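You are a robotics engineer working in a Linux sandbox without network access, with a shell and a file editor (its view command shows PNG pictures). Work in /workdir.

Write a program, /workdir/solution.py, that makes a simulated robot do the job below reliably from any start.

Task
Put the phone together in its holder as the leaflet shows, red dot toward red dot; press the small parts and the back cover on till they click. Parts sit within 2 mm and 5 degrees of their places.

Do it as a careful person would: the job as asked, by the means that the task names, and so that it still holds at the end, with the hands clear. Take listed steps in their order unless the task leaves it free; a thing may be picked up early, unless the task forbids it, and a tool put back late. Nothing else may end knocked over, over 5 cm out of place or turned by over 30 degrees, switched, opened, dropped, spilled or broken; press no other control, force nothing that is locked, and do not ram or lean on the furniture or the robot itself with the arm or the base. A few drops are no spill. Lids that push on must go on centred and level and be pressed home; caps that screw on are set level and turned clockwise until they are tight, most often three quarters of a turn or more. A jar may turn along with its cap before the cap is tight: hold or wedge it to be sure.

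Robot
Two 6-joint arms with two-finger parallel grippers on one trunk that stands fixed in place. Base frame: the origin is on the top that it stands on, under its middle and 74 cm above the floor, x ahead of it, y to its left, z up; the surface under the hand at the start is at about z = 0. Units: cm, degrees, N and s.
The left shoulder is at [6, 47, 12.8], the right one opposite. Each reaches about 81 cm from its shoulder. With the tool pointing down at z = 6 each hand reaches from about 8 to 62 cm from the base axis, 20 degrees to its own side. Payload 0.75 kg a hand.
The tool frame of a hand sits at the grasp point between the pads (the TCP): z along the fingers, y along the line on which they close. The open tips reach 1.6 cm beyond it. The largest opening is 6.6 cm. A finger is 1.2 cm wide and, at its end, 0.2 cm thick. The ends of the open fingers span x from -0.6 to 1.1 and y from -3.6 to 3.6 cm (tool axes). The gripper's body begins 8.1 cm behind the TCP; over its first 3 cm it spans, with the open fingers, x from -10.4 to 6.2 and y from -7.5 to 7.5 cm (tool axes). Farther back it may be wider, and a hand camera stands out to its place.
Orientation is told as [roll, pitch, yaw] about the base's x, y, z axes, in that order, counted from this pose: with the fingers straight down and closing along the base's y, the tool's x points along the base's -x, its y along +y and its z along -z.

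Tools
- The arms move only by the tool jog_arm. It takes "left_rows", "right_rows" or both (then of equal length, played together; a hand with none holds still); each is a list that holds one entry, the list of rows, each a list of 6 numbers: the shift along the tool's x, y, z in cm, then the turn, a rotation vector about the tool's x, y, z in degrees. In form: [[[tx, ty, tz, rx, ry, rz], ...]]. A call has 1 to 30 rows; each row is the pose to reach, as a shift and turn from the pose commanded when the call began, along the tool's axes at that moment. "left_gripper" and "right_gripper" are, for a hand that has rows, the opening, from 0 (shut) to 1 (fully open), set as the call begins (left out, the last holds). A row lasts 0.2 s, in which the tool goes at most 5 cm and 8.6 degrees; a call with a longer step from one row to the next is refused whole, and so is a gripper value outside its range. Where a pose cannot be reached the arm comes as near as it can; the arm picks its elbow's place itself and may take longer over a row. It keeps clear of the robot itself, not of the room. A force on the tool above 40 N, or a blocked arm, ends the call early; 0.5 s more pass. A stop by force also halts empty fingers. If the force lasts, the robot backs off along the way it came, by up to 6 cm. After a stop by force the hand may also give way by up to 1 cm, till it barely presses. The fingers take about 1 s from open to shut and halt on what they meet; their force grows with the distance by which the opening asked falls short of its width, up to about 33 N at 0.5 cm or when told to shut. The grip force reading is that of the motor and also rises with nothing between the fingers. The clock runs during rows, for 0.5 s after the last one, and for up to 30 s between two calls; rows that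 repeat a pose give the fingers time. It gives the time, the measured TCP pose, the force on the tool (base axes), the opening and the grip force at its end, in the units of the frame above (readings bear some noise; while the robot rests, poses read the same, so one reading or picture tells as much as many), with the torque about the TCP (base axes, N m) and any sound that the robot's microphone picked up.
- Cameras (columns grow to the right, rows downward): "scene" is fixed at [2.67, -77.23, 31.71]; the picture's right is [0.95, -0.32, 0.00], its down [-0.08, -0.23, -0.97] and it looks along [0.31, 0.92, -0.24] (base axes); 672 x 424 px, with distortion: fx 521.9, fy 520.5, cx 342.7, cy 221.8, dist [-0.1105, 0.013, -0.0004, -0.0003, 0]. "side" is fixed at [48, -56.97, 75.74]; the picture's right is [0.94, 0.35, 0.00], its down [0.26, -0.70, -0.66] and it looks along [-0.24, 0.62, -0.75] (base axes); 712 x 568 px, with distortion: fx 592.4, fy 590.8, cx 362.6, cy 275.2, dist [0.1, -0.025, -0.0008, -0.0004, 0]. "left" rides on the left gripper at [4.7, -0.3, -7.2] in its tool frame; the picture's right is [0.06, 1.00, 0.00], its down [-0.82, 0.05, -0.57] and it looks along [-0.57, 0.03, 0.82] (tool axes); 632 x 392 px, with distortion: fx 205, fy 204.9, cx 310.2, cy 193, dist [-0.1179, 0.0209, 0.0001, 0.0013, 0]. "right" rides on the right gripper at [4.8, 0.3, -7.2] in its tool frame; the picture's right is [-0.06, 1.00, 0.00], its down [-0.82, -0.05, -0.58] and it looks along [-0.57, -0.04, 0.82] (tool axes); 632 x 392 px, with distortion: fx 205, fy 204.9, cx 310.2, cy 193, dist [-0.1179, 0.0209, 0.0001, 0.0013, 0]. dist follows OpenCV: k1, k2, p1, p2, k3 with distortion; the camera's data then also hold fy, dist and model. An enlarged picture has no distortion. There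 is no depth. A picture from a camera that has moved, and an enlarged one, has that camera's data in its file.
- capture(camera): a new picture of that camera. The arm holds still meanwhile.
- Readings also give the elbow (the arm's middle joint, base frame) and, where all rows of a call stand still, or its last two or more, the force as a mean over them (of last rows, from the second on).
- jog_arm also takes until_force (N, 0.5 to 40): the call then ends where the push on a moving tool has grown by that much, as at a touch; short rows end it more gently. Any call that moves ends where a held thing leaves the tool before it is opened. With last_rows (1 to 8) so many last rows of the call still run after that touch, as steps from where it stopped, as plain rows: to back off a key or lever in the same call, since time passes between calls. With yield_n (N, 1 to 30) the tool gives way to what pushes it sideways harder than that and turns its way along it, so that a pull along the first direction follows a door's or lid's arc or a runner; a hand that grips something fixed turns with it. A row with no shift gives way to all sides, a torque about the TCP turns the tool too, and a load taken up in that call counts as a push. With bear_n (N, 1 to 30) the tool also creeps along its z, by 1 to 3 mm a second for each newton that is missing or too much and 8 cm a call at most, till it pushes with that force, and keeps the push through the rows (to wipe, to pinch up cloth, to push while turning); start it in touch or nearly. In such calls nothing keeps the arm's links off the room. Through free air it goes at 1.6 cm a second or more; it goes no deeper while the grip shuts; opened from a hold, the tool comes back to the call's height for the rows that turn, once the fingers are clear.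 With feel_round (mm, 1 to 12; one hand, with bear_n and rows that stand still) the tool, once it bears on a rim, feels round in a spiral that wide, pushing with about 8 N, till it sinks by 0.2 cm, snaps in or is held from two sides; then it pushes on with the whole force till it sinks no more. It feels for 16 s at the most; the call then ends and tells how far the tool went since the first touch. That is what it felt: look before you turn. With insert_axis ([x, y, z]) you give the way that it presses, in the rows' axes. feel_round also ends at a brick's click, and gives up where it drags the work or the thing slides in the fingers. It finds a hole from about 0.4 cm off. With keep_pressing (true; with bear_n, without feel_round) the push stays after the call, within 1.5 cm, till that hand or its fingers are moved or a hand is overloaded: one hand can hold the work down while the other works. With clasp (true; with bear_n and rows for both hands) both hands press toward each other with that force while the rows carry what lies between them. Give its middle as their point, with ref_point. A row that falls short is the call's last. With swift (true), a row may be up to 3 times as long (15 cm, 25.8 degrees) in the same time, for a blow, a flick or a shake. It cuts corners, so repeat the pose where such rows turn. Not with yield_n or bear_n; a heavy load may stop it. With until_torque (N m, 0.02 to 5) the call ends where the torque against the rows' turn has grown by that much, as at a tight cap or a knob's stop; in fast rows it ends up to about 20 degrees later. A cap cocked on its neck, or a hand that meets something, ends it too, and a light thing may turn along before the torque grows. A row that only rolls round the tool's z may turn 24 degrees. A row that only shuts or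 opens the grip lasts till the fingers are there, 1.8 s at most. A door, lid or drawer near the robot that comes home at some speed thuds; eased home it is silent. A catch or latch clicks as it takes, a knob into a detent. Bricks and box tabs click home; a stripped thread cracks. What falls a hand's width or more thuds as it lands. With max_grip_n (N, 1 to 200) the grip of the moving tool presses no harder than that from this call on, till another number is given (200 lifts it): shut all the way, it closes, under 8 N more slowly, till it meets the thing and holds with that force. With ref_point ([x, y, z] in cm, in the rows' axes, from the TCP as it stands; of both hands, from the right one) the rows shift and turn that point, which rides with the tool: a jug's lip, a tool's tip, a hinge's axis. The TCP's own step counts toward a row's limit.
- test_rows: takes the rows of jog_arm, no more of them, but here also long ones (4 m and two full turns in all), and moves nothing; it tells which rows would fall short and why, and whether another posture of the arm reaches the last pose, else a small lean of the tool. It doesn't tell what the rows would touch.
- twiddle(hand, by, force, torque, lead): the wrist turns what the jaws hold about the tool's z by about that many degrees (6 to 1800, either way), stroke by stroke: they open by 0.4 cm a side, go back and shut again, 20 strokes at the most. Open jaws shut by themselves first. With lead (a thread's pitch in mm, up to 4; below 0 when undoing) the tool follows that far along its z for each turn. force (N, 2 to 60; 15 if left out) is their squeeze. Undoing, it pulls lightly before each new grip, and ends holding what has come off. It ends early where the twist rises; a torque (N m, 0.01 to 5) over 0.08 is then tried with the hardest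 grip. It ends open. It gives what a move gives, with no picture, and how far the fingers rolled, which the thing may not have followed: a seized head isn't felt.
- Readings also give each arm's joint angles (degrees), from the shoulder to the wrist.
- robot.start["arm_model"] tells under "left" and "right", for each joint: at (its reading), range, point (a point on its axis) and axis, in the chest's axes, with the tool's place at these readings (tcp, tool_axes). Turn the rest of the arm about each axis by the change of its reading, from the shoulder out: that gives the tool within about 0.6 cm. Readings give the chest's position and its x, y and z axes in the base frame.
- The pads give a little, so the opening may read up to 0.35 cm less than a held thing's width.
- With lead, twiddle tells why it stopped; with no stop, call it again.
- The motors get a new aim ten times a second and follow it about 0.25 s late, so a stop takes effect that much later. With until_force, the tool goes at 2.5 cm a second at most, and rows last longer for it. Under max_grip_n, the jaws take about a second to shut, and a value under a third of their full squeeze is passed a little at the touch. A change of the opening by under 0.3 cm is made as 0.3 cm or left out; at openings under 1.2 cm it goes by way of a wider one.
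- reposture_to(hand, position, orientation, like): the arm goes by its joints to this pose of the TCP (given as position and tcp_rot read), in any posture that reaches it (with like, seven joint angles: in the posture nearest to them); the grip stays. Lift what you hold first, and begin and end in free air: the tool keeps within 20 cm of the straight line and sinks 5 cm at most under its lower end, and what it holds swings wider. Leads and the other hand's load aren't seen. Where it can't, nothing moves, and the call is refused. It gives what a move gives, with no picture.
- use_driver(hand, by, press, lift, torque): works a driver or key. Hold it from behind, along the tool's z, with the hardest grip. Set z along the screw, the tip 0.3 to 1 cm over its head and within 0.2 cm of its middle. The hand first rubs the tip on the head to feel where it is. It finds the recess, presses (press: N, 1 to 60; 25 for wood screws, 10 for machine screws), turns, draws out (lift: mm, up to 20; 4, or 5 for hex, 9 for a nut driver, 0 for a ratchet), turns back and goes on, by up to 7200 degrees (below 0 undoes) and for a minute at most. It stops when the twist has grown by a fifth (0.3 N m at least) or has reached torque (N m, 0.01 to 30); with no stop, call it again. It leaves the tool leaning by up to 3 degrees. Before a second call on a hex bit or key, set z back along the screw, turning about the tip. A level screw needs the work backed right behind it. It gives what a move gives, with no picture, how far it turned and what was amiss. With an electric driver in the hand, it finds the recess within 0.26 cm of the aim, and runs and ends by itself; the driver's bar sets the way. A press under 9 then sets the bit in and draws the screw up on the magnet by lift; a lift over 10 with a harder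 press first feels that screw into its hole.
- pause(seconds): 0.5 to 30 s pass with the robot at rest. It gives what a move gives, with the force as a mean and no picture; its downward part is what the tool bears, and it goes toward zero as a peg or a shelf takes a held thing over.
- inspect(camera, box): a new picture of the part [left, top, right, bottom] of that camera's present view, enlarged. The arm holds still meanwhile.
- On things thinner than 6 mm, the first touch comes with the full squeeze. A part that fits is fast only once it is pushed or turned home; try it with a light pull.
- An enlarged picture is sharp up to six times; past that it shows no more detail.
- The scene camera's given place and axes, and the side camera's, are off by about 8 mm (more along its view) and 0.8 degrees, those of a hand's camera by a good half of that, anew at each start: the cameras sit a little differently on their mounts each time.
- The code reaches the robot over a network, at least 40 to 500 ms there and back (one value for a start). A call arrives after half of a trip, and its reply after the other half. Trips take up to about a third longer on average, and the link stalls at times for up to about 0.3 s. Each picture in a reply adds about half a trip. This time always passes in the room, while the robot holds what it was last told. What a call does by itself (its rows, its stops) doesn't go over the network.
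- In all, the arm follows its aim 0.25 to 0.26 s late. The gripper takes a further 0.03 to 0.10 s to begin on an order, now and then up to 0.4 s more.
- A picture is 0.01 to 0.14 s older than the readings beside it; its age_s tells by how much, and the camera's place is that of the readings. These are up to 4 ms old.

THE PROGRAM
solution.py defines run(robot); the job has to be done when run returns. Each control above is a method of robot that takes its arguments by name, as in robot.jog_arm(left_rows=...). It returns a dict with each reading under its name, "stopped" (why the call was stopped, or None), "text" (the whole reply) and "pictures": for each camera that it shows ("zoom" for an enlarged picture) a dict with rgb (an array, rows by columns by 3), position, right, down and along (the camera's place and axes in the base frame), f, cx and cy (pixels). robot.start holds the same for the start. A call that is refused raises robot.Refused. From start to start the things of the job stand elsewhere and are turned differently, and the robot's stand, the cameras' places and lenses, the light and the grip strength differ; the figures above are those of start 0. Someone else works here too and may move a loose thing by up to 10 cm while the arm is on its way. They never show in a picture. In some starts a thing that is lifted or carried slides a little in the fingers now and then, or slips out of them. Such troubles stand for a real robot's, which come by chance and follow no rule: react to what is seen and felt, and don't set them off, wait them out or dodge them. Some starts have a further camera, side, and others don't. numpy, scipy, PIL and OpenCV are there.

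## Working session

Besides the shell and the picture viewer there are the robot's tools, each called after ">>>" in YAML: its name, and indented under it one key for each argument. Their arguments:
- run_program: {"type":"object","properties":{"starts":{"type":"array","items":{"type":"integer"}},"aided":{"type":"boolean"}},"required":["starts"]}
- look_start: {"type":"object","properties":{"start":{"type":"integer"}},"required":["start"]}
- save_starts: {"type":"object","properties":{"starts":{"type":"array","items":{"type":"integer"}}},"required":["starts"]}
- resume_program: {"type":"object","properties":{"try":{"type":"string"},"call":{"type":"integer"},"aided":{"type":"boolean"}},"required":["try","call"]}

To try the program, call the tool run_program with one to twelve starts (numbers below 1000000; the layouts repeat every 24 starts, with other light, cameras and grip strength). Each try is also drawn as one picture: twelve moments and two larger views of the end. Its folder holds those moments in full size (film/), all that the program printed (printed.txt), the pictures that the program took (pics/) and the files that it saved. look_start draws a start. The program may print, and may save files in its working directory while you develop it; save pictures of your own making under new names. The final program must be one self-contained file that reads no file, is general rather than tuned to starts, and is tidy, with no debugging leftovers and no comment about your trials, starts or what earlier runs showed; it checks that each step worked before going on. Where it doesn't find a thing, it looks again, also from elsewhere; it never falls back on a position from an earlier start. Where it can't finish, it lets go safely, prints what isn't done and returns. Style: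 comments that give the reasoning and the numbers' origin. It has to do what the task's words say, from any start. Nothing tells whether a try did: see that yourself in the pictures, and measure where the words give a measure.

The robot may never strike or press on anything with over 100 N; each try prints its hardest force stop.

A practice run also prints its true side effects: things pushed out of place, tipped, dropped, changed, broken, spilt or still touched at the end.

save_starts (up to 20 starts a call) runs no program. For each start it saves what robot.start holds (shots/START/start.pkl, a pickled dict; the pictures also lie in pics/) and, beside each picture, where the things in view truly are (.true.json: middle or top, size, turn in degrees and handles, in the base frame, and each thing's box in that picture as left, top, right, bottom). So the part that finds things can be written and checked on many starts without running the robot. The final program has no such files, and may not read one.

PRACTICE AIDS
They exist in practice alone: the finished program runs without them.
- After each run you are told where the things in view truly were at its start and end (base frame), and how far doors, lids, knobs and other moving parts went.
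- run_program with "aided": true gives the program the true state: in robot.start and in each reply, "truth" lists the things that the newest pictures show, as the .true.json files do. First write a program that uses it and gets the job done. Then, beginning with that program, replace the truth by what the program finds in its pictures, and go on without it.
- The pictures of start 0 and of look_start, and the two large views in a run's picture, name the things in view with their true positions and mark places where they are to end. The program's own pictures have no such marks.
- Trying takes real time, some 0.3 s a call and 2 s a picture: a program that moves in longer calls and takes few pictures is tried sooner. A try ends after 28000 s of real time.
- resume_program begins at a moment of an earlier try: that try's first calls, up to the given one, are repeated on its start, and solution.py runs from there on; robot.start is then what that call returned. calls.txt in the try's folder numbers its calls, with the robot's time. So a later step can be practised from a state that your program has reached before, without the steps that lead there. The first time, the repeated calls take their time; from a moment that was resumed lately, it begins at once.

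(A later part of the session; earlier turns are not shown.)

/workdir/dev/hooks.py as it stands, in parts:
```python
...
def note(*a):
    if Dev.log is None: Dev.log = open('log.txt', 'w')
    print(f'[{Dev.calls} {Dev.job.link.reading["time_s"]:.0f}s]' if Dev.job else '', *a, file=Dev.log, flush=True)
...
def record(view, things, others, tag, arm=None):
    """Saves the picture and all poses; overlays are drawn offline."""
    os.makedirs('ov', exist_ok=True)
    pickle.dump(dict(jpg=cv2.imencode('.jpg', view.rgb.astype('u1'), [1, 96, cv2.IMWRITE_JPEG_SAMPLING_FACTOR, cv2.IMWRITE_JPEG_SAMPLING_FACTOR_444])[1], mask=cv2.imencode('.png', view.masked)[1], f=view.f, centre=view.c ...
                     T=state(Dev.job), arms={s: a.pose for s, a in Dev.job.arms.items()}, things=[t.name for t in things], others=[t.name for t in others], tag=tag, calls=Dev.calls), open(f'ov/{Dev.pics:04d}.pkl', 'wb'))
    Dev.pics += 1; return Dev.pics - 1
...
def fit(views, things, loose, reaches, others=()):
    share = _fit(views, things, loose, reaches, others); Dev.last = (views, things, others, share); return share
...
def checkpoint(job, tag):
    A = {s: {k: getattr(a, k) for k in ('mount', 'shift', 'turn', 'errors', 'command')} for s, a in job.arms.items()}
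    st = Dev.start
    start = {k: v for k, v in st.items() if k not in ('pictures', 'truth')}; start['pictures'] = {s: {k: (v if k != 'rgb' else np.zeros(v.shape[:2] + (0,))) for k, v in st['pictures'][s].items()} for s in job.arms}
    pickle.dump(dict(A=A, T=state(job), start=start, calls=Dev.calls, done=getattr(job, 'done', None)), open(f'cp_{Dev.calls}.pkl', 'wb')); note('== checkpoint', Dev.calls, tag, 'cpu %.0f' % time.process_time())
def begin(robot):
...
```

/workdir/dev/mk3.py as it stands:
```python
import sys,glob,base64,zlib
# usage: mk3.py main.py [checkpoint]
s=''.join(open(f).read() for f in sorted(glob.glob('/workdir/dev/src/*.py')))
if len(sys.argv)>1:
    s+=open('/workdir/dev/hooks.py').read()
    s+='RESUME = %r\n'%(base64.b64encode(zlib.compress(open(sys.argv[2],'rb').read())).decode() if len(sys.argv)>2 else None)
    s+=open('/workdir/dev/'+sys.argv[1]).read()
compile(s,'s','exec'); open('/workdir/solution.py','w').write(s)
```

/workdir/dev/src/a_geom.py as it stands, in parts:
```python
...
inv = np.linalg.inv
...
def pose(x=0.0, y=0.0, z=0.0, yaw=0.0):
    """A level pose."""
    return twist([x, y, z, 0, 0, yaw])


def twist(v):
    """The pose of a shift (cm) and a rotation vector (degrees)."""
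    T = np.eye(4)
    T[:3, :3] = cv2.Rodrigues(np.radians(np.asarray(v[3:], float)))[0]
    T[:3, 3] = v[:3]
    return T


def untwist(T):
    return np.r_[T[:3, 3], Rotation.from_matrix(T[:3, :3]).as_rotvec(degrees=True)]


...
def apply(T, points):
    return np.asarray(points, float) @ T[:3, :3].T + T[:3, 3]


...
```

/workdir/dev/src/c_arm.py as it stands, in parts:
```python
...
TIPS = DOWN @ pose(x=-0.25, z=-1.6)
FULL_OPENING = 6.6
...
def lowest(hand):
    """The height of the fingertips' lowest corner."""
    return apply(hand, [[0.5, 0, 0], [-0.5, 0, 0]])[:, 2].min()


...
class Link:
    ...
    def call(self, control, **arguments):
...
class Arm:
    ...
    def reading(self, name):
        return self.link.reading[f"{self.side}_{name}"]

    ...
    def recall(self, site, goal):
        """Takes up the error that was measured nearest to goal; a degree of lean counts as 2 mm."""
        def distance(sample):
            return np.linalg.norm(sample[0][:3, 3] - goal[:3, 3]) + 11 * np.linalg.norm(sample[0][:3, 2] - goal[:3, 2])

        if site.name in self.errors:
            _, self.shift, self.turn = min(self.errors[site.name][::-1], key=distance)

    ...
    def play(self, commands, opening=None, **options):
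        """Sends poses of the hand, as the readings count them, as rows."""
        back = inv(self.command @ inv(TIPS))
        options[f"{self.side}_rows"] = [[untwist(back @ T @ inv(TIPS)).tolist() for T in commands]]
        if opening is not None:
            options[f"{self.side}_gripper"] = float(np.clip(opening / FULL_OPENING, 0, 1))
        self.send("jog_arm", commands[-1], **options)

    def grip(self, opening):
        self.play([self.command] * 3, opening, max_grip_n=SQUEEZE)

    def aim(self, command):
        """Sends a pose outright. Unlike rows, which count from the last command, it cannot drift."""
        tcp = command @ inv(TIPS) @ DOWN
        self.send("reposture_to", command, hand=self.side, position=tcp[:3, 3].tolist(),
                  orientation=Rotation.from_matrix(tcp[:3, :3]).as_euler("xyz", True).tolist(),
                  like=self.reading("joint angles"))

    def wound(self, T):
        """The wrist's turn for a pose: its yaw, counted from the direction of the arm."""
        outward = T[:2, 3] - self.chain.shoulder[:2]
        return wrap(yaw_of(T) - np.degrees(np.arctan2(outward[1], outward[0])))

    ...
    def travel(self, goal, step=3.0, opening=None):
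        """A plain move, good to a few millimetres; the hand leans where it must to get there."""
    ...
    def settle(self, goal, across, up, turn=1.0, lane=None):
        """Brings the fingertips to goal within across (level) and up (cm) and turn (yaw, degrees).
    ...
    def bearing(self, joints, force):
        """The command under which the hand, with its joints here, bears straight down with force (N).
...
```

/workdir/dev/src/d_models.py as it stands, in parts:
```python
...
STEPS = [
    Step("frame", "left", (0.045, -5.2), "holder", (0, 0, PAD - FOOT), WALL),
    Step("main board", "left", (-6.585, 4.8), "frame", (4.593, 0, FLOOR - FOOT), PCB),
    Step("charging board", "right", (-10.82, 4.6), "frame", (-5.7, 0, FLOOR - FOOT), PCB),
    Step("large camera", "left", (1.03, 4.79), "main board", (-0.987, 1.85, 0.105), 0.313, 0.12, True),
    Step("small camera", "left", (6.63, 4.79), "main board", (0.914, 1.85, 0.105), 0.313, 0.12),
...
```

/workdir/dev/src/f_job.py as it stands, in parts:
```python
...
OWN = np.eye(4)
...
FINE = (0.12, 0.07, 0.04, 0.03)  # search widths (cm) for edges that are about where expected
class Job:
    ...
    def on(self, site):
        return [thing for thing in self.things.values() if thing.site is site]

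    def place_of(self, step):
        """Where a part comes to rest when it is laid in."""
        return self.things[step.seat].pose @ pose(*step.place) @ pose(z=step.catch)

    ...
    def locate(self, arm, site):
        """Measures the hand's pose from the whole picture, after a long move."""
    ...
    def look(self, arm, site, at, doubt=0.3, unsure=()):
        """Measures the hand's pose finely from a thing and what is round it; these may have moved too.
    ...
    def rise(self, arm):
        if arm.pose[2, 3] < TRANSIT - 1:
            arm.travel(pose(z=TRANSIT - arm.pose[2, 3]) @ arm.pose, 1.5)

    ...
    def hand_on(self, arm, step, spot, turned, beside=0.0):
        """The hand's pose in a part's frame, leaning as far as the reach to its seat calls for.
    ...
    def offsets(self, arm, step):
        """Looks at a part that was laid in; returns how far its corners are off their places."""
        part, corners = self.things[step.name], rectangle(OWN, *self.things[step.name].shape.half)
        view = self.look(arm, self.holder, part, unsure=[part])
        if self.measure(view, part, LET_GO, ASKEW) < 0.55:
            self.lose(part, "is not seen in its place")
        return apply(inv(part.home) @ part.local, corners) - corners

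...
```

View /workdir/dev/m.png

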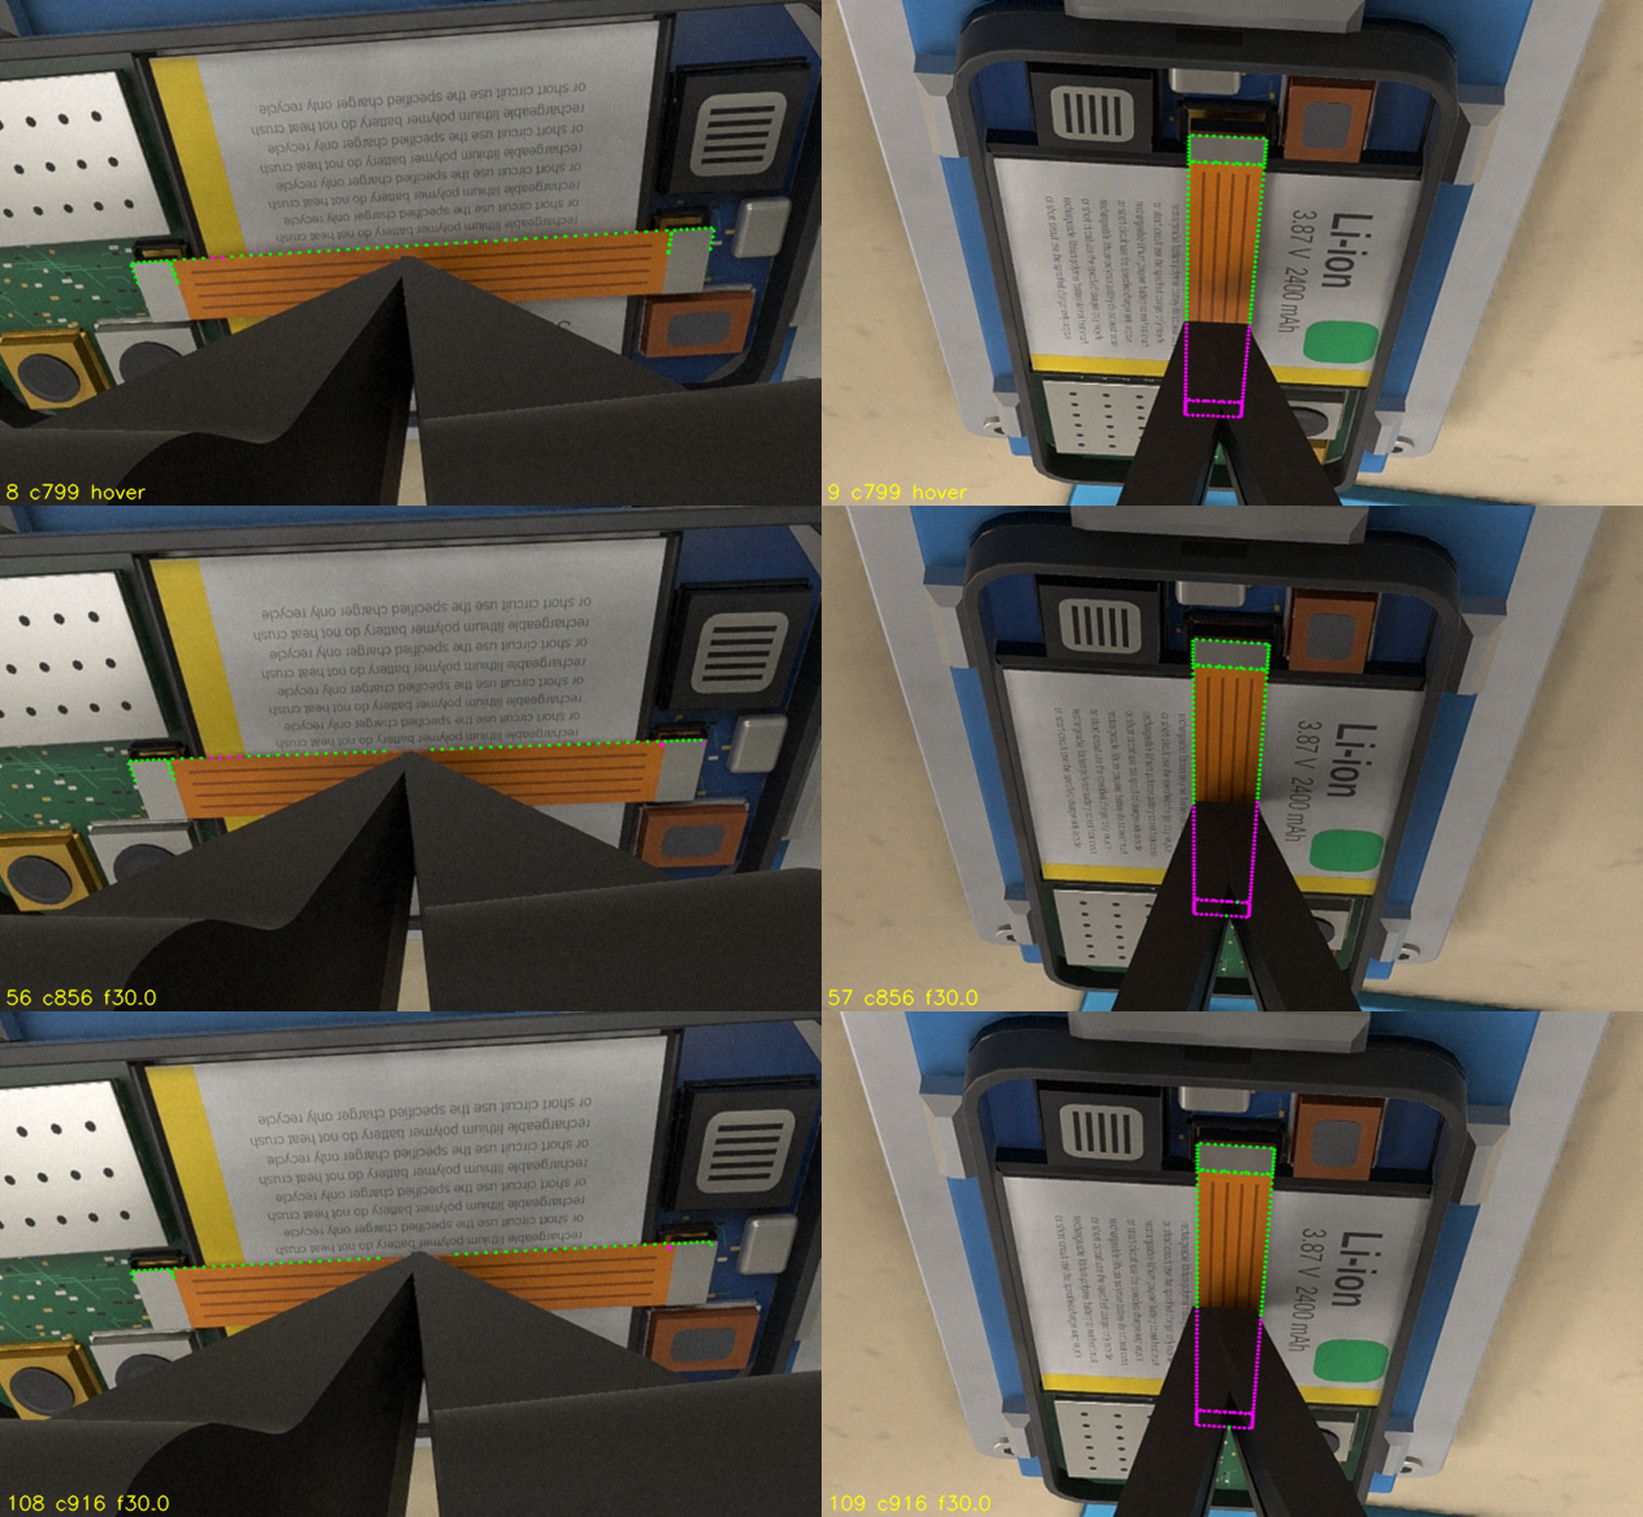

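```bash
cd /workdir/runs; for r in 072 073 074 075 076 077 078 079 080 081; do echo "#### $r: $(sed -n 1p ${r}_start0/calls.txt | cut -c1-60)"; awk '/^RESUME/{f=1;next} f' ${r}_start0/solution.py | cut -c1-230 | head -24; done 2>&1 | head -170
```

```text
#### 072: 1 1.6 s reposture_to
def run(robot):
    job=begin(robot); h=job.holder; part=job.things['connector strip']; step=STEPS[9]; F=job.things['frame'].pose
    a,b=job.arms['right'],job.arms['left']
    for x,mode in ((3.6,'hard'),(3.6,'bear'),(3.6,'feel'),(0,'feel')):
        hand=job.hand_on(a,step,(x,0,0.025),0,0)
        a.travel(pose(z=3)@part.pose@hand,2); a.aim(a.command); job.locate(a,h); a.travel(pose(z=1.2)@part.pose@hand,1); job.look(a,h,part)
        goal=part.pose@hand; a.grip(0,max_grip_n=15); a.settle(pose(z=0.5)@goal,0.1,0.15); a.settle(pose(z=0.12)@goal,0.07,0.08,lane=0.1)
        if mode=='hard': a.push([1,2,3,4,6,10,15,20,25,30,34,38,42,46,50,55])
        else:
            ax=(inv(a.read@inv(TIPS))[:3,:3]@[0,0,-1]).tolist()
            k=dict(bear_n=30) if mode=='bear' else dict(bear_n=25,feel_round=1.5,insert_axis=ax)
            st=a.play([a.command]*(30 if mode=='bear' else 3),**k)
            low=apply(inv(F)@a.pose,[[.6,0,0],[-.6,0,0]]); note('  mode',mode,x,low[low[:,2].argmin()].round(3),a.reading('contact_force'),st)
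        a.aim(a.read); a.travel(pose(z=2)@goal,0.7); a.grip(FULL_OPENING); job.measure([job.look(a,h,part)],part,LET_GO)
        if job.link.clicks: break
    checkpoint(job,'end')
#### 073: 1 1.6 s reposture_to
def run(robot):
    job=begin(robot); h=job.holder; part=job.things['connector strip']; step=STEPS[9]
    a,b=job.arms['right'],job.arms['left']; step.place=(-1.06,0.28,0.66,180)
    note('picked',job.pick(a,step)); checkpoint(job,'in hand')
    note('placed',job.place(a,step)); checkpoint(job,'laid')
    for x in (0,-3.6,3.6):
        note('pressed',job.press(a,step,(x,0,0.025))); checkpoint(job,'end')
        if job.link.clicks: break
#### 074: 1 1.6 s reposture_to
def run(robot):
    job=begin(robot); h=job.holder; F=job.things['frame'].pose; part=job.things['loudspeaker']; step=STEPS[7]
    a,b=job.arms['right'],job.arms['left']
    job.approach(b,h,F@pose(-12,0,4,0),FULL_OPENING)
    for turn,dx,z,lean in ((0,5,3,10),(30,5,3,20),(45,4,2.5,35)):
        b.travel(part.pose@pose(0,0,0,turn)@pose(-dx,0,z)@twist([0,0,0,0,-lean,0]),1.5); job.locate(b,h)
    job.look(b,h,part)
    def shots(tag):
        for arm in (a,b): note('shot',tag,record(arm.picture(part.corners(1.6)),job.on(h),[],tag),a.pose[:3,3],a.reading('contact_force'))
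    hand=job.hand_on(a,step,step.presses[0],0,0)
    a.travel(pose(z=1.2)@part.pose@hand,1); job.look(a,h,part); shots('free')
    goal=part.pose@hand; a.grip(0,max_grip_n=15); a.settle(pose(z=0.5)@goal,0.1,0.15); a.settle(pose(z=0.12)@goal,0.07,0.08,lane=0.1)
    shots('free'); joints=a.joints; share=-np.degrees(a.chain.forward(joints)[1][2])/100/STIFFNESS
    for f in (1,2.5,4,5.5,7,8.5,10,11.5,13,14.5,16,18):
        st=a.play([a.chain.forward(a.lead(joints,f*share))[0]]*3)
        shots('f%.1f'%f)
        if job.link.clicks: break
    a.travel(pose(z=2)@goal,0.7); a.grip(FULL_OPENING); shots('after')
#### 075: 1 1.6 s reposture_to
def run(robot):
    job=begin(robot); h=job.holder; F=job.things['frame'].pose; part=job.things['shield']; step=STEPS[5]
    a,b=job.arms['right'],job.arms['left']
    job.approach(b,h,F@pose(-7,0,4,0),FULL_OPENING)
    for turn,dx,z,lean in ((0,6,3,10),(30,6,3,20),(50,7,3,30),(60,8,2.5,40)):
        b.travel(part.pose@pose(-2,1,0,turn)@pose(-dx,0,z)@twist([0,0,0,0,-lean,0]),1.5); job.locate(b,h)
    job.look(b,h,part)
    def shots(tag):
        for arm in (a,b): note('shot',tag,record(arm.picture(part.corners(1.6)),job.on(h),[],tag),a.pose[:3,3],a.reading('contact_force'))
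    hand=job.hand_on(a,step,step.presses[0],0,0)
    a.travel(pose(z=1.2)@part.pose@hand,1); job.look(a,h,part); shots('free')
    goal=part.pose@hand; a.grip(0,max_grip_n=15); a.settle(pose(z=0.5)@goal,0.1,0.15); a.settle(pose(z=0.12)@goal,0.07,0.08,lane=0.1)
    shots('free'); joints=a.joints; share=-np.degrees(a.chain.forward(joints)[1][2])/100/STIFFNESS
    for f in (1,2.5,4,5.5,7,8.5,10,11.5,13,14.5,16,18):
        st=a.play([a.chain.forward(a.lead(joints,f*share))[0]]*3)
        shots('f%.1f'%f)
        if job.link.clicks: break
    a.travel(pose(z=2)@goal,0.7); a.grip(FULL_OPENING); shots('after')
#### 076: 1 1.6 s reposture_to
def run(robot):
    job=begin(robot); h=job.holder; F=job.things['frame'].pose; part=job.things['connector strip']; step=STEPS[9]
    a,b=job.arms['right'],job.arms['left']
    part.put(job.things['frame'],pose(-1.09,0.29,0.73),HOME)
    job.approach(b,h,F@pose(-4.06,0,4,0),FULL_OPENING)
    for turn,dx,z,lean in ((0,1,3,10),(40,1,3,15),(70,2,3,25),(70,4,3,35),(70,6,2.5,40)):
        b.travel(part.pose@pose(-1,0,0,turn)@pose(-dx,0,z)@twist([0,0,0,0,-lean,0]),1.5); job.locate(b,h)
    job.look(b,h,part)
    def shots(tag):
        for arm in (a,b): note('shot',tag,record(arm.picture(part.corners(0.6)),job.on(h),[],tag),a.pose[:3,3],a.reading('contact_force'))
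    for x in (4.06,4.16,3.96):
        hand=pose(x,0,0.038,180)@twist([0,0,0,0,-6,0])@pose(0.6)
        note('hand',hand[:3,3],a.stretch(part.pose@hand),apply(hand,[[.6,0,0],[-.6,0,0]]))
        a.travel(pose(z=3)@part.pose@hand,2); a.aim(a.command); job.locate(a,h); a.travel(pose(z=1.2)@part.pose@hand,1); job.look(a,h,part)
        goal=part.pose@hand; a.grip(0,max_grip_n=15); a.settle(pose(z=0.5)@goal,0.1,0.15); job.look(a,h,part,0.1); a.settle(pose(z=0.08)@goal,0.04,0.06,lane=0.05)
        shots('free'); joints=a.joints; share=-np.degrees(a.chain.forward(joints)[1][2])/100/STIFFNESS
        for f in (0.5,1,2,4,7,10,14,18,24):
            st=a.play([a.chain.forward(a.lead(joints,f*share))[0]]*3)
            low=apply(inv(F)@a.pose,[[.6,0,0],[-.6,0,0]]); note('  f',f,low[low[:,2].argmin()].round(3),a.reading('contact_force'),st)
            shots('f%.1f'%f)
            if st or job.link.clicks: break
        a.travel(pose(z=2)@goal,0.7); a.grip(FULL_OPENING); shots('after')
        if job.link.clicks: break
#### 077: 1 1.6 s reposture_to
def run(robot):
    job=begin(robot); h=job.holder; F=job.things['frame'].pose; part=job.things['connector strip']; step=STEPS[9]
    b,a=job.arms['right'],job.arms['left']
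    part.put(job.things['frame'],pose(-1.09,0.29,0.73),HOME)
    job.approach(a,h,part.pose@pose(4.06,0,3,0),FULL_OPENING)
    def shots(tag):
        note('shot',tag,record(a.picture(part.corners(0.6)),job.on(h),[],tag),a.pose[:3,3],a.reading('contact_force'))
    for x,lean,yaw,opening in ((4.06,0,0,0),(4.06,-1,0,0),(4.06,1,0,0),(0.8,0,90,6.4),(0,0,0,0)):
        hand=min((pose(x,0,0.038,yaw+f) for f in (0,180)),key=lambda T:abs(a.wound(part.pose@T)))@twist([0,0,0,0,lean,0])
        note('hand',hand[:3,3],a.stretch(part.pose@hand),yaw_of(hand))
        a.travel(pose(z=3)@part.pose@hand,2); a.aim(a.command); job.locate(a,h); a.travel(pose(z=1.2)@part.pose@hand,1); job.look(a,h,part)
        goal=part.pose@hand; a.grip(opening,max_grip_n=15); a.settle(pose(z=0.5)@goal,0.1,0.15); job.look(a,h,part,0.1); a.settle(pose(z=0.1)@goal,0.04,0.06,lane=0.05)
        shots('free'); joints=a.joints; share=-np.degrees(a.chain.forward(joints)[1][2])/100/STIFFNESS
        for f in (0.5,1,2,3,4,5.5,7,10,14,18,24,30,34):
            st=a.play([a.chain.forward(a.lead(joints,f*share))[0]]*4)
            note('  f',f,untwist(inv(F)@a.pose@pose(yaw=-yaw_of(hand))).round(3),a.reading('contact_force'),st)
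            if f in (1,3,7,24): shots('f%.1f'%f)
            if st or job.link.clicks: break
        a.play([a.chain.forward(a.lead(joints,s*f*share))[0] for s in (0.6,0.3,0)])
        a.travel(pose(z=2)@goal,0.7); a.grip(FULL_OPENING); job.measure([job.look(a,h,part)],part,LET_GO)
        if job.link.clicks: break
#### 078: 1 1.6 s reposture_to
def run(robot):
    job=begin(robot); h=job.holder; F=job.things['frame'].pose; part=job.things['connector strip']; step=STEPS[9]
    b,a=job.arms['right'],job.arms['left']
    note('picked',job.pick(b,step)); checkpoint(job,'in hand')
    note('placed',job.place(b,step)); checkpoint(job,'laid')
    job.approach(a,h,part.pose@pose(4.06,0,3,0),FULL_OPENING)
    def shots(tag):
        note('shot',tag,record(a.picture(part.corners(0.6)),job.on(h),[],tag),a.pose[:3,3],a.reading('contact_force'))
    for x,lean,yaw,opening in ((4.06,0,0,0),(0,0,0,0)):
        hand=min((pose(x,0,0.038,yaw+f) for f in (0,180)),key=lambda T:abs(a.wound(part.pose@T)))@twist([0,0,0,0,lean,0])
        P=F@pose(*part.local[:2,3],0.73,yaw_of(part.local))
        a.travel(pose(z=3)@P@hand,2); a.aim(a.command); job.locate(a,h); a.travel(pose(z=1.2)@P@hand,1); job.look(a,h,part)
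        goal=P@hand; a.grip(opening,max_grip_n=15); a.settle(pose(z=0.5)@goal,0.1,0.15); job.look(a,h,part,0.1); a.settle(pose(z=0.1)@goal,0.04,0.06,lane=0.05)
        shots('free'); joints=a.joints; share=-np.degrees(a.chain.forward(joints)[1][2])/100/STIFFNESS
        for f in (0.5,1,2,3,4,5.5,7,10,14,18,24,30,34):
            st=a.play([a.chain.forward(a.lead(joints,f*share))[0]]*4)
            note('  f',f,untwist(inv(F)@a.pose@pose(yaw=-yaw_of(hand))).round(3),a.reading('contact_force'),st)
            if f in (1,3,7,24): shots('f%.1f'%f)
            if st or job.link.clicks: break
        a.play([a.chain.forward(a.lead(joints,s*f*share))[0] for s in (0.6,0.3,0)])
        a.travel(pose(z=2)@goal,0.7); a.grip(FULL_OPENING); job.measure([job.look(a,h,part)],part,LET_GO)
        if job.link.clicks: break
#### 079: 1 1.6 s reposture_to
def run(robot):
    job=begin(robot); h=job.holder; F=job.things['frame'].pose; part=job.things['connector strip']; step=STEPS[9]
    b,a=job.arms['right'],job.arms['left']
    def m(tag):
        part.home=part.local
        job.measure([b.picture(part.corners(0.5))],part,[.2,.1,.2,8,5,3]); note('   ',tag,b.reading('opening'),b.reading('gripper_force'),untwist(inv(part.local)))
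    m('start')
    job.rise(b); m('risen')
    over=F@pose(*step.place)@inv(part.local); over=pose(z=TRANSIT-over[2,3])@over
    s0=b.pose
    for s in np.arange(1,9)/8:
        try: b.travel(pose(*(over[:3,3]-s0[:3,3])*s)@pose(*s0[:3,3])@twist([0,0,0,*untwist(over@inv(s0))[3:]*s])@pose(*-s0[:3,3])@s0)
        except Trouble as e: note(e); return
        m(s)
    for i in range(4): job.link.call('pause',seconds=30); m('wait')
    for i in range(4):
        for g in (s0,over):
            try: b.travel(g)
            except Trouble as e: note(e); return
            m('trip')
#### 080: 1 1.6 s reposture_to
def run(robot):
    job=begin(robot); h=job.holder; F=job.things['frame'].pose; part=job.things['connector strip']; step=STEPS[9]
    b,a=job.arms['right'],job.arms['left']
    def m(tag):
        part.home=part.local
        job.measure([b.picture(part.corners(0.5))],part,[.2,.1,.2,8,5,3]); note('   ',tag,b.reading('opening'),b.reading('gripper_force'),untwist(inv(part.local)))
    s0=pose(z=TRANSIT-b.pose[2,3])@b.pose
    over=F@pose(*step.place)@inv(part.local)
    for i in range(30):
        try:
            job.approach(b,h,over); note('there',i,b.pose[:3,3]); 
            if i%5==0: m('trip')
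            job.approach(b,job.things['right'],s0); note('back',i)
        except Trouble as e: note(e); record(b.picture(),[],[],'drop'); return
#### 081: 1 1.6 s reposture_to
```

```bash
cd /workdir/runs; for r in 069 070; do echo "#### $r"; awk '/^RESUME/{f=1;next} f' ${r}_start0/solution.py | cut -c1-200 | head -16; grep -E "  f |push|pressed|measure" ${r}_start0/log.txt | cut -c1-260 | tail -14; done; echo; grep -E "  f |measure" 078_start0/log.txt | cut -c1-200 | tail -32
```

```text
#### 069
def run(robot):
    job=begin(robot); h=job.holder; part=job.things['connector strip']; step=STEPS[9]
    a,b=job.arms['right'],job.arms['left']
    note('picked',job.pick(a,step)); checkpoint(job,'in hand')
    note('placed',job.place(a,step)); checkpoint(job,'laid')
    note('pressed',job.press(a,step,(0,0,0.025))); checkpoint(job,'end')
[811 1358s]   measure connector strip in right 2 share 1.00 off [ 0.01 -0.01  0.    0.    0.   -0.13] local [5.21 2.19 1.4 ]
[844 1406s]   measure connector strip in hand 6 share 1.00 off [-0.   -0.    0.    0.09  0.01 -0.02] local [-0.38 -0.02 -0.29]
[852 1417s]   measure connector strip in hand 8 share 0.99 off [ 0.02 -0.    0.    0.09 -0.14 -0.02] local [-0.39 -0.01 -0.29]
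[857 1422s]   measure connector strip in hand 10 share 0.99 off [ 0.01 -0.    0.    0.1  -0.11 -0.04] local [-0.39 -0.01 -0.29]
[870 1447s]   measure connector strip in hand 12 share 1.00 off [ 0.01 -0.    0.    0.1  -0.12 -0.06] local [-0.39 -0.02 -0.29]
[874 1455s]   measure connector strip in hand 14 share 0.99 off [ 0.01  0.    0.    0.1  -0.11 -0.09] local [-0.39 -0.02 -0.29]
[875 1455s]   measure connector strip in hand 16 share 0.98 off [ 0.01  0.    0.    0.09 -0.09 -0.1 ] local [-0.39 -0.02 -0.29]
[882 1464s]   measure connector strip in frame 20 share 1.00 off [-0.   -0.01  0.03  0.17  0.4   0.19] local [-1.1   0.29  0.77]
[911 1509s]      push False from [29.15 10.37  2.99] (2 1 -9|6) (-1 -4 -13|7) (-2 -4 -14|10) (-2 -4 -15|14) (-1 -3 -15|19) (-1 -4 -16|22) (-1 -3 -17|24) (-1 -4 -17|24) (-1 -4 -17|24) (-2 -4 -18|32) (0 -3 -10|3)
[915 1514s]   measure connector strip in frame 23 share 0.99 off [ 0.04 -0.09  0.02  0.32  0.47 -0.64] local [-1.06  0.21  0.76]
[915 1514s] pressed False
#### 070
def run(robot):
    job=begin(robot); h=job.holder; part=job.things['connector strip']; step=STEPS[9]; F=job.things['frame'].pose
    a,b=job.arms['right'],job.arms['left']
    for x,run_up in ((3.3,0),(3.3,0.01),(3.3,1.2),(0,1.2),(3.3,2.5),(-4.4,1.2)):
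        hand=job.hand_on(a,step,(x,0,0.025),0,0)
        a.travel(pose(z=3)@part.pose@hand,2); a.aim(a.command); job.locate(a,h); a.travel(pose(z=1.2)@part.pose@hand,1); job.look(a,h,part)
        goal=part.pose@hand; a.grip(0,max_grip_n=15); a.settle(pose(z=0.5)@goal,0.1,0.15); a.settle(pose(z=0.15)@goal,0.07,0.08,lane=0.1)
        if not run_up: a.push(np.arange(4,34,3))
        else:
            joints=a.joints; share=-np.degrees(a.chain.forward(joints)[1][2])/100/STIFFNESS
            down=a.chain.forward(a.lead(joints,22*share))[0]
            if run_up>0.1: a.travel(pose(z=run_up)@goal,1)
            st=a.play([down]*3)
            low=apply(inv(F)@a.pose,[[.6,0,0],[-.6,0,0]]); note('  fast',x,run_up,low[low[:,2].argmin()].round(3),a.reading('contact_force'),st)
            a.play([a.chain.forward(a.lead(joints,s*22*share))[0] for s in (.6,.3,0)])
        a.travel(pose(z=2)@goal,0.7); a.grip(FULL_OPENING); job.measure([job.look(a,h,part)],part,LET_GO)
[1058 1702s]      push False from [29.31  7.01  2.91] (0 -5 -15|10) (-1 -7 -14|7) (-1 -6 -16|11) (-1 -7 -16|14) (0 -6 -17|18) (0 -6 -17|18) (0 -6 -18|22) (0 -6 -19|27) (0 -6 -20|30) (0 -6 -20|33) (-3 -3 2|-0)
[1062 1707s]   measure connector strip in frame 3 share 0.99 off [-0.01 -0.03  0.01 -0.01  0.51  0.07] local [-1.11  0.27  0.75]
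[1080 1736s]   measure connector strip in frame 7 share 0.99 off [ 0.04 -0.02  0.    0.08  0.55 -1.32] local [-1.05  0.27  0.74]

[215 345s]   measure connector strip in right 2 share 1.00 off [ 0.    0.   -0.   -0.   -0.    0.04] local [5.2 2.2 1.4]
[240 380s]   measure connector strip in hand 6 share 0.95 off [-0.   -0.   -0.   -0.07  0.17 -0.01] local [-0.34 -0.01 -0.32]
[242 385s]    REPLY jog_arm stopped in row 11 (right hand): the held thing left the tool; the commanded pose is now the measured one ['stopped in row 11 (right hand): the held thing left the tool; the
```

```bash
cd /workdir/dev; cat > r2.py <<'E'
def run(robot):
    job=begin(robot); h=job.holder; part=job.things['connector strip']; step=STEPS[9]; F=job.things['frame'].pose
    a,b=job.arms['right'],job.arms['left']
    hand=job.hand_on(a,step,(0,0,0.025),True)
    others=[t for t in job.on(h) if t is not part]
    def see(tag):
        v=job.look(b,h,part,0.1,unsure=[part]); part.home=pose(-1.093,.295,.74)
        fit([v],[part],{part:([.3,.3,.001,.01,.01,3],OWN)},(0.3,0.2,*FINE),others)
        return record(v,[part],others,tag),(untwist(inv(part.home)@part.local)[[0,1,5]]*[100,100,10]).round()
    job.look(a,h,part,0.1,unsure=[part])
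    goal=job.place_of(step)@hand
    a.settle(pose(z=0.1)@goal,0.07,0.08,lane=0.1)
    J=a.joints; pull=np.array([0.04,0.08])
    tip=lambda: apply(inv(F),a.pose[:3,3])
    def bear(f,n=2): a.play([pose(*pull)@a.bearing(J,f)]*n)
    bear(3); t0=tip(); note('T0',t0,see('t0'))
    pts=[(0,y) for y in (0,.05,.1,.15,.2,.25,.12,0,-.05,-.1,-.15,-.2,-.25,-.12,0)]+[(x,0) for x in (.04,.08,.12,.16,.2,.1,0,-.04,-.08,-.12,-.16,-.2,-.1,0)]
    for p in pts:
        for k in range(6):
            e=t0[:2]+p-tip()[:2]
            if np.hypot(*e)<0.025: break
            pull+=0.7*F[:2,:2]@e; bear(3)
        t3=tip(); bear(8); bear(16); t=tip()
        note('MAP',p,'at3',((t3-[*t0[:2],0])*100).round(),'at16',((t-[*t0[:2],0])*100).round(1),a.reading('contact_force'),see('map'),job.link.clicked)
        if job.link.clicked: break
        bear(8,1); bear(0.5); bear(3)
    a.travel(pose(z=2)@goal,0.7)
E
python3 mk3.py r2.py ../runs/094_start1/cp_796.pkl
```

```text
(no output)
```

>>> resume_program:
  try: "094_start1"
  call: 796

```text
start 1: the program ran to its end; ended at 1419 s after 374 calls; force stops 0; side effects: none; picture: runs/095_start1/film.png
truly, at the start (base frame, cm): phone frame middle [19.6, 24.6, 1.8], turned -57.0 degrees; main board middle [24.4, 35.6, 1.5], turned -57.0 degrees; charging board middle [40.3, -18.6, 1.6], turned -101.0 degrees; phone battery middle [26.7, -35.9, 1.6], turned -101.0 degrees; large camera middle [28.6, 29.2, 1.6], turned -57.0 degrees; small camera middle [31.6, 24.5, 1.6], turned -57.0 degrees; loudspeaker middle [36.9, -23.5, 1.6], turned -101.0 degrees; vibration motor middle [41.7, -24.4, 1.6], turned -101.0 degrees; board shield middle [39.7, -34.8, 1.4], turned -101.0 degrees; connector strip middle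 [35.0, -33.9, 1.3], turned -101.0 degrees; back cover middle [29.2, -22.3, 1.5], turned -101.0 degrees; blue parts board middle [24.0, 27.4, 0.7], turned -57.0 degrees; blue parts board middle [33.8, -28.4, 0.7], turned -101.0 degrees; leaflet middle [61.9, -7.0, 13.3], turned -86.0 degrees
truly, at the end (base frame, cm): phone frame middle [28.9, -1.5, 2.4], turned -90.0 degrees; main board middle [28.9, -6.2, 2.4], turned -90.0 degrees; charging board middle [28.9, 4.1, 2.4], turned -90.0 degrees; phone battery middle [28.9, -0.4, 2.5], turned -90.0 degrees; large camera middle [30.7, -5.2, 2.6], turned -90.0 degrees; small camera middle [30.7, -7.1, 2.6], turned -90.0 degrees; loudspeaker middle [27.5, 4.0, 2.5], turned -91.0 degrees; vibration motor middle [30.5, 4.0, 2.5], turned -90.0 degrees; board shield middle [27.3, -5.8, 2.5], turned -89.0 degrees; connector strip middle [29.2, -0.5, 2.7], turned -89.0 degrees; back cover middle [29.0, -22.3, 1.5], turned -100.0 degrees; blue parts board middle [23.9, 27.4, 0.7], turned -57.0 degrees; blue parts board middle [33.5, -28.4, 0.7], turned -100.0 degrees; leaflet middle [61.9, -7.0, 13.3], turned -86.0 degrees
```

```bash
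cd /workdir/runs/095_start1; grep -E "MAP|T0|REPLY" log.txt | cut -c1-220
```

```text
[804 1045s] T0 [-1.03  0.35  0.72] (2, array([-10.,  -2.,   1.]))
[808 1049s] MAP (0, 0) at3 [-1.  0. 72.] at16 [-1.   0.  67.2] [1.5, 0.5, 17.0] (4, array([-11.,  -2.,   1.])) False
[821 1063s] MAP (0, 0.05) at3 [-6. -0. 73.] at16 [ 4.3 -2.6 66.1] [1.1, 4.3, 16.6] (6, array([-10.,  -2.,   1.])) False
[834 1076s] MAP (0, 0.1) at3 [ 1.  7. 73.] at16 [-2.1 11.  68.4] [-1.4, -2.2, 18.4] (8, array([-16.,   9.,   5.])) False
[847 1089s] MAP (0, 0.15) at3 [-1. 18. 68.] at16 [ 1.1 18.5 69.1] [1.2, 4.4, 17.1] (10, array([-9.,  9.,  2.])) False
[860 1102s] MAP (0, 0.2) at3 [ 8. 17. 71.] at16 [ 5.  18.5 66.5] [-2.4, -3.0, 18.8] (12, array([-10.,  10.,   2.])) False
[873 1116s] MAP (0, 0.25) at3 [-6. 25. 70.] at16 [-6.5 24.3 67.3] [0.4, 3.0, 17.7] (14, array([-15.,  14.,   5.])) False
[886 1129s] MAP (0, 0.12) at3 [ 6. 25. 75.] at16 [ 1.4 26.4 70.3] [-1.4, -4.5, 18.0] (16, array([-15.,  14.,   8.])) False
[899 1142s] MAP (0, 0) at3 [ 5. 10. 68.] at16 [ 4.3  8.  68. ] [4.8, 5.1, 16.8] (18, array([-9., -0.,  1.])) False
[912 1155s] MAP (0, -0.05) at3 [  6. -10.  73.] at16 [ 2.8 -7.8 69.2] [2.3, 0.2, 18.0] (20, array([-13., -13.,  -1.])) False
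[925 1168s] MAP (0, -0.1) at3 [ -7. -10.  70.] at16 [ -4.  -11.3  68.9] [4.1, 3.4, 17.2] (22, array([-12., -11.,   1.])) False
[938 1182s] MAP (0, -0.15) at3 [  6. -17.  74.] at16 [  6.1 -17.9  69.2] [0.6, -2.0, 16.1] (24, array([-10., -13.,  -2.])) False
[951 1195s] MAP (0, -0.2) at3 [ -3. -17.  68.] at16 [  3.4 -15.7  68. ] [3.0, 3.1, 16.4] (26, array([-10., -11.,   1.])) False
[964 1208s] MAP (0, -0.25) at3 [  8. -28.  74.] at16 [  4.8 -25.1  67.3] [0.2, -4.2, 16.8] (28, array([-19., -11.,  -1.])) False
[977 1221s] MAP (0, -0.12) at3 [ -9. -20.  72.] at16 [ -7.6 -22.9  67.2] [-0.2, -3.4, 17.8] (30, array([-24.,  -7.,   0.])) False
[990 1234s] MAP (0, 0) at3 [ -4. -13.  74.] at16 [-5.7 -7.7 68.4] [-3.3, -2.6, 17.1] (32, array([-21.,   4.,   6.])) False
[1003 1247s] MAP (0.04, 0) at3 [-1. -1. 70.] at16 [ 5.5  0.6 68.2] [-0.5, 2.5, 16.4] (34, array([-14.,   7.,   6.])) False
[1016 1261s] MAP (0.08, 0) at3 [17.  4. 73.] at16 [16.5  4.2 67.3] [-1.8, -1.4, 16.5] (36, array([-6.,  7.,  7.])) False
[1029 1274s] MAP (0.12, 0) at3 [10.  6. 70.] at16 [11.3  5.5 68.2] [0.4, -1.3, 16.0] (38, array([-13.,  13.,   7.])) False
[1042 1287s] MAP (0.16, 0) at3 [14.  6. 70.] at16 [16.   4.2 69.1] [1.2, 2.8, 15.1] (40, array([-13.,  11.,   7.])) False
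[1049 1294s] MAP (0.2, 0) at3 [21. -1. 73.] at16 [22.4 -3.2 68.2] [1.6, 2.6, 17.8] (42, array([-6.,  5.,  5.])) False
[1062 1307s] MAP (0.1, 0) at3 [ 8. -1. 72.] at16 [-0.   3.2 69.4] [-1.9, -3.5, 17.8] (44, array([-21.,   9.,   4.])) False
[1075 1321s] MAP (0, 0) at3 [-7.  5. 71.] at16 [-7.   5.1 70.2] [1.6, 2.2, 16.1] (46, array([-20.,   6.,   4.])) False
[1088 1334s] MAP (-0.04, 0) at3 [-1.  3. 72.] at16 [ 3.8  0.4 68.3] [0.7, 0.5, 16.7] (48, array([-13.,   2.,   3.])) False
[1101 1347s] MAP (-0.08, 0) at3 [-9.  6. 74.] at16 [-10.4   5.7  69.4] [-1.2, -4.9, 17.6] (50, array([-24.,   7.,   4.])) False
[1114 1361s] MAP (-0.12, 0) at3 [-17.   6.  70.] at16 [-14.9   2.8  69.1] [2.2, 2.1, 16.2] (52, array([-20.,   1.,   5.])) False
[1127 1374s] MAP (-0.16, 0) at3 [-10.  -8.  75.] at16 [-11.1  -5.1  70.3] [-1.4, -3.2, 17.7] (54, array([-19.,  -4.,   4.])) False
[1140 1387s] MAP (-0.2, 0) at3 [-26.   1.  69.] at16 [-26.7  -2.2  68.2] [2.4, 3.7, 16.5] (56, array([-23.,   0.,   5.])) False
[1153 1400s] MAP (-0.1, 0) at3 [-14.  -8.  72.] at16 [-14.5  -6.5  67.2] [1.7, 3.2, 17.8] (58, array([-14.,  -3.,   4.])) False
[1166 1414s] MAP (0, 0) at3 [-4. -5. 69.] at16 [-3.1 -4.7 68.2] [0.5, 3.2, 15.8] (60, array([-8., -3.,  7.])) False
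```

```bash
cd /workdir/dev; cat > r2.py <<'E'
def run(robot):
    job=begin(robot); h=job.holder; part=job.things['connector strip']; step=STEPS[9]; F=job.things['frame'].pose
    a,b=job.arms['right'],job.arms['left']
    job.offsets(a,step); job.rise(a)
    goals={}
    for arm,thing,spot in ((a,job.things['shield'],(1.25,0.6,0.093)),(b,part,(-1.6,0,0.025))):
        up=min((pose(*spot,flip) for flip in (0,180)),key=lambda T:abs(arm.wound(thing.pose@T)))
        hand=up@twist([0,0,0,0,-38,0])@pose(0.5)
        hand=pose(z=spot[2]-lowest(hand))@hand
        goal=thing.pose@hand; note('goal',goal[:3,3],goal[:3,2])
        arm.recall(h,goal); arm.travel(pose(y=arm.sign*2,z=4)@goal,2,FULL_OPENING); arm.aim(arm.command); job.locate(arm,h)
        arm.travel(pose(z=1.2)@goal,1); job.look(arm,h,thing)
        goal=thing.pose@hand; arm.grip(0); arm.settle(pose(z=0.5)@goal,0.1,0.15); job.look(arm,h,thing,0.12)
        goal=thing.pose@hand; arm.settle(pose(z=0.15)@goal,0.07,0.08,lane=0.1); goals[arm.side]=goal
    checkpoint(job,'both')
    J={arm:arm.joints for arm in (a,b)}
    def both(fa,fb,n=3):
        rows={}
        for arm,f in ((a,fa),(b,fb)):
            T=arm.bearing(J[arm],f); rows[arm.side+'_rows']=[[untwist(inv(arm.command@inv(TIPS))@T@inv(TIPS)).tolist()]*n]; arm.command=T
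        r=job.link.call('jog_arm',**rows)
        note('both',fa,fb,r['stopped'],r.get('heard'),*[(apply(inv(F)@arm.pose,[[-.5,0,0]])[0].round(2),arm.reading('contact_force')) for arm in (a,b)])
        return r
    both(5,0); both(12,0); both(20,0)
    for f in (2,4,7,10,13,16,20,24,28,32):
        r=both(20+f/3,f,5)
        if job.link.clicked or r['stopped']: break
    for f in (15,5,0): both(f,f)
    for arm in (a,b): arm.travel(pose(z=1.7)@goals[arm.side],0.7); arm.grip(FULL_OPENING)
    job.offsets(a,step)
E
python3 mk3.py r2.py ../runs/090_start1/cp_777.pkl
```

```text
(no output)
```

>>> resume_program:
  try: "090_start1"
  call: 777

```text
start 1: the program ran to its end; ended at 1095 s after 58 calls; force stops 0; side effects: none; picture: runs/096_start1/film.png
truly, at the start (base frame, cm): phone frame middle [19.6, 24.6, 1.8], turned -57.0 degrees; main board middle [24.4, 35.6, 1.5], turned -57.0 degrees; charging board middle [40.3, -18.6, 1.6], turned -101.0 degrees; phone battery middle [26.7, -35.9, 1.6], turned -101.0 degrees; large camera middle [28.6, 29.2, 1.6], turned -57.0 degrees; small camera middle [31.6, 24.5, 1.6], turned -57.0 degrees; loudspeaker middle [36.9, -23.5, 1.6], turned -101.0 degrees; vibration motor middle [41.7, -24.4, 1.6], turned -101.0 degrees; board shield middle [39.7, -34.8, 1.4], turned -101.0 degrees; connector strip middle [35.0, -33.9, 1.3], turned -101.0 degrees; back cover middle [29.2, -22.3, 1.5], turned -101.0 degrees; blue parts board middle [24.0, 27.4, 0.7], turned -57.0 degrees; blue parts board middle [33.8, -28.4, 0.7], turned -101.0 degrees; leaflet middle [61.9, -7.0, 13.3], turned -86.0 degrees
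truly, at the end (base frame, cm): phone frame middle [28.9, -1.5, 2.4], turned -90.0 degrees; main board middle [28.9, -6.1, 2.4], turned -90.0 degrees; charging board middle [28.8, 4.1, 2.4], turned -90.0 degrees; phone battery middle [28.9, -0.4, 2.5], turned -90.0 degrees; large camera middle [30.7, -5.1, 2.6], turned -90.0 degrees; small camera middle [30.7, -7.0, 2.6], turned -90.0 degrees; loudspeaker middle [27.4, 4.1, 2.5], turned -91.0 degrees; vibration motor middle [30.4, 4.1, 2.5], turned -90.0 degrees; board shield middle [27.3, -5.8, 2.5], turned -89.0 degrees; connector strip middle [29.2, -0.4, 2.6], turned -90.0 degrees; back cover middle [29.0, -22.3, 1.5], turned -100.0 degrees; blue parts board middle [33.5, -28.4, 0.7], turned -100.0 degrees; blue parts board middle [23.9, 27.4, 0.7], turned -57.0 degrees; leaflet middle [61.9, -7.0, 13.3], turned -86.0 degrees
```

```bash
cd /workdir/runs/096_start1; grep -E "both|REPLY|OFFS" log.txt | cut -c1-220
```

```text
[778 1005s]   OFFSETS connector strip share 0.97 off [ 0.   -0.01  0.   -0.05  0.12 -0.05]
[818 1070s] == checkpoint 818 both cpu 3
[819 1071s] both 5 0 None None (array([ 5.51, -1.08,  0.65]), [1.0, 0.5, 5.2]) (array([-2.65,  0.23,  1.03]), [0.8, -2.2, -0.1])
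[820 1072s] both 12 0 None None (array([ 5.54, -1.09,  0.62]), [1.9, 1.8, 10.6]) (array([-2.65,  0.23,  1.03]), [0.9, -2.0, 0.3])
[821 1074s] both 20 0 None None (array([ 5.6 , -1.08,  0.56]), [0.8, 1.1, 19.6]) (array([-2.65,  0.23,  1.04]), [0.7, -0.9, -0.9])
[822 1076s] both 20.666666666666668 2 None None (array([ 5.6 , -1.08,  0.56]), [0.4, -0.5, 21.9]) (array([-2.74,  0.26,  0.96]), [0.0, -0.2, 1.2])
[823 1077s] both 21.333333333333332 4 None None (array([ 5.59, -1.08,  0.56]), [0.8, -0.1, 22.2]) (array([-2.75,  0.17,  0.87]), [0.4, 0.2, 4.3])
[824 1079s] both 22.333333333333332 7 None None (array([ 5.59, -1.08,  0.56]), [0.6, 1.6, 21.9]) (array([-2.79,  0.18,  0.8 ]), [-0.3, 1.9, 8.0])
[825 1080s] both 23.333333333333332 10 None None (array([ 5.6 , -1.09,  0.56]), [0.8, -0.3, 22.3]) (array([-2.74,  0.18,  0.78]), [0.4, 1.1, 10.2])
[826 1082s]    REPLY jog_arm None ['heard: snap']
[826 1082s] both 24.333333333333332 13 None snap (array([ 5.6 , -1.09,  0.56]), [0.9, 0.5, 23.0]) (array([-2.78,  0.2 ,  0.73]), [0.0, 0.0, 12.5])
[827 1083s] both 15 15 None None (array([ 5.59, -1.08,  0.57]), [0.7, -0.8, 15.9]) (array([-2.79,  0.2 ,  0.73]), [0.7, -0.6, 15.6])
[828 1085s] both 5 5 None None (array([ 5.59, -1.08,  0.6 ]), [-0.4, -1.3, 8.9]) (array([-2.79,  0.19,  0.76]), [-0.5, 1.6, 6.6])
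[829 1086s] both 0 0 None None (array([ 5.56, -1.05,  0.67]), [2.1, 1.6, -0.8]) (array([-2.81,  0.22,  0.77]), [-0.9, 1.5, -0.1])
[835 1095s]   OFFSETS connector strip share 0.97 off [ 0.11 -0.05 -0.05 -0.58 -0.16 -0.18]
```

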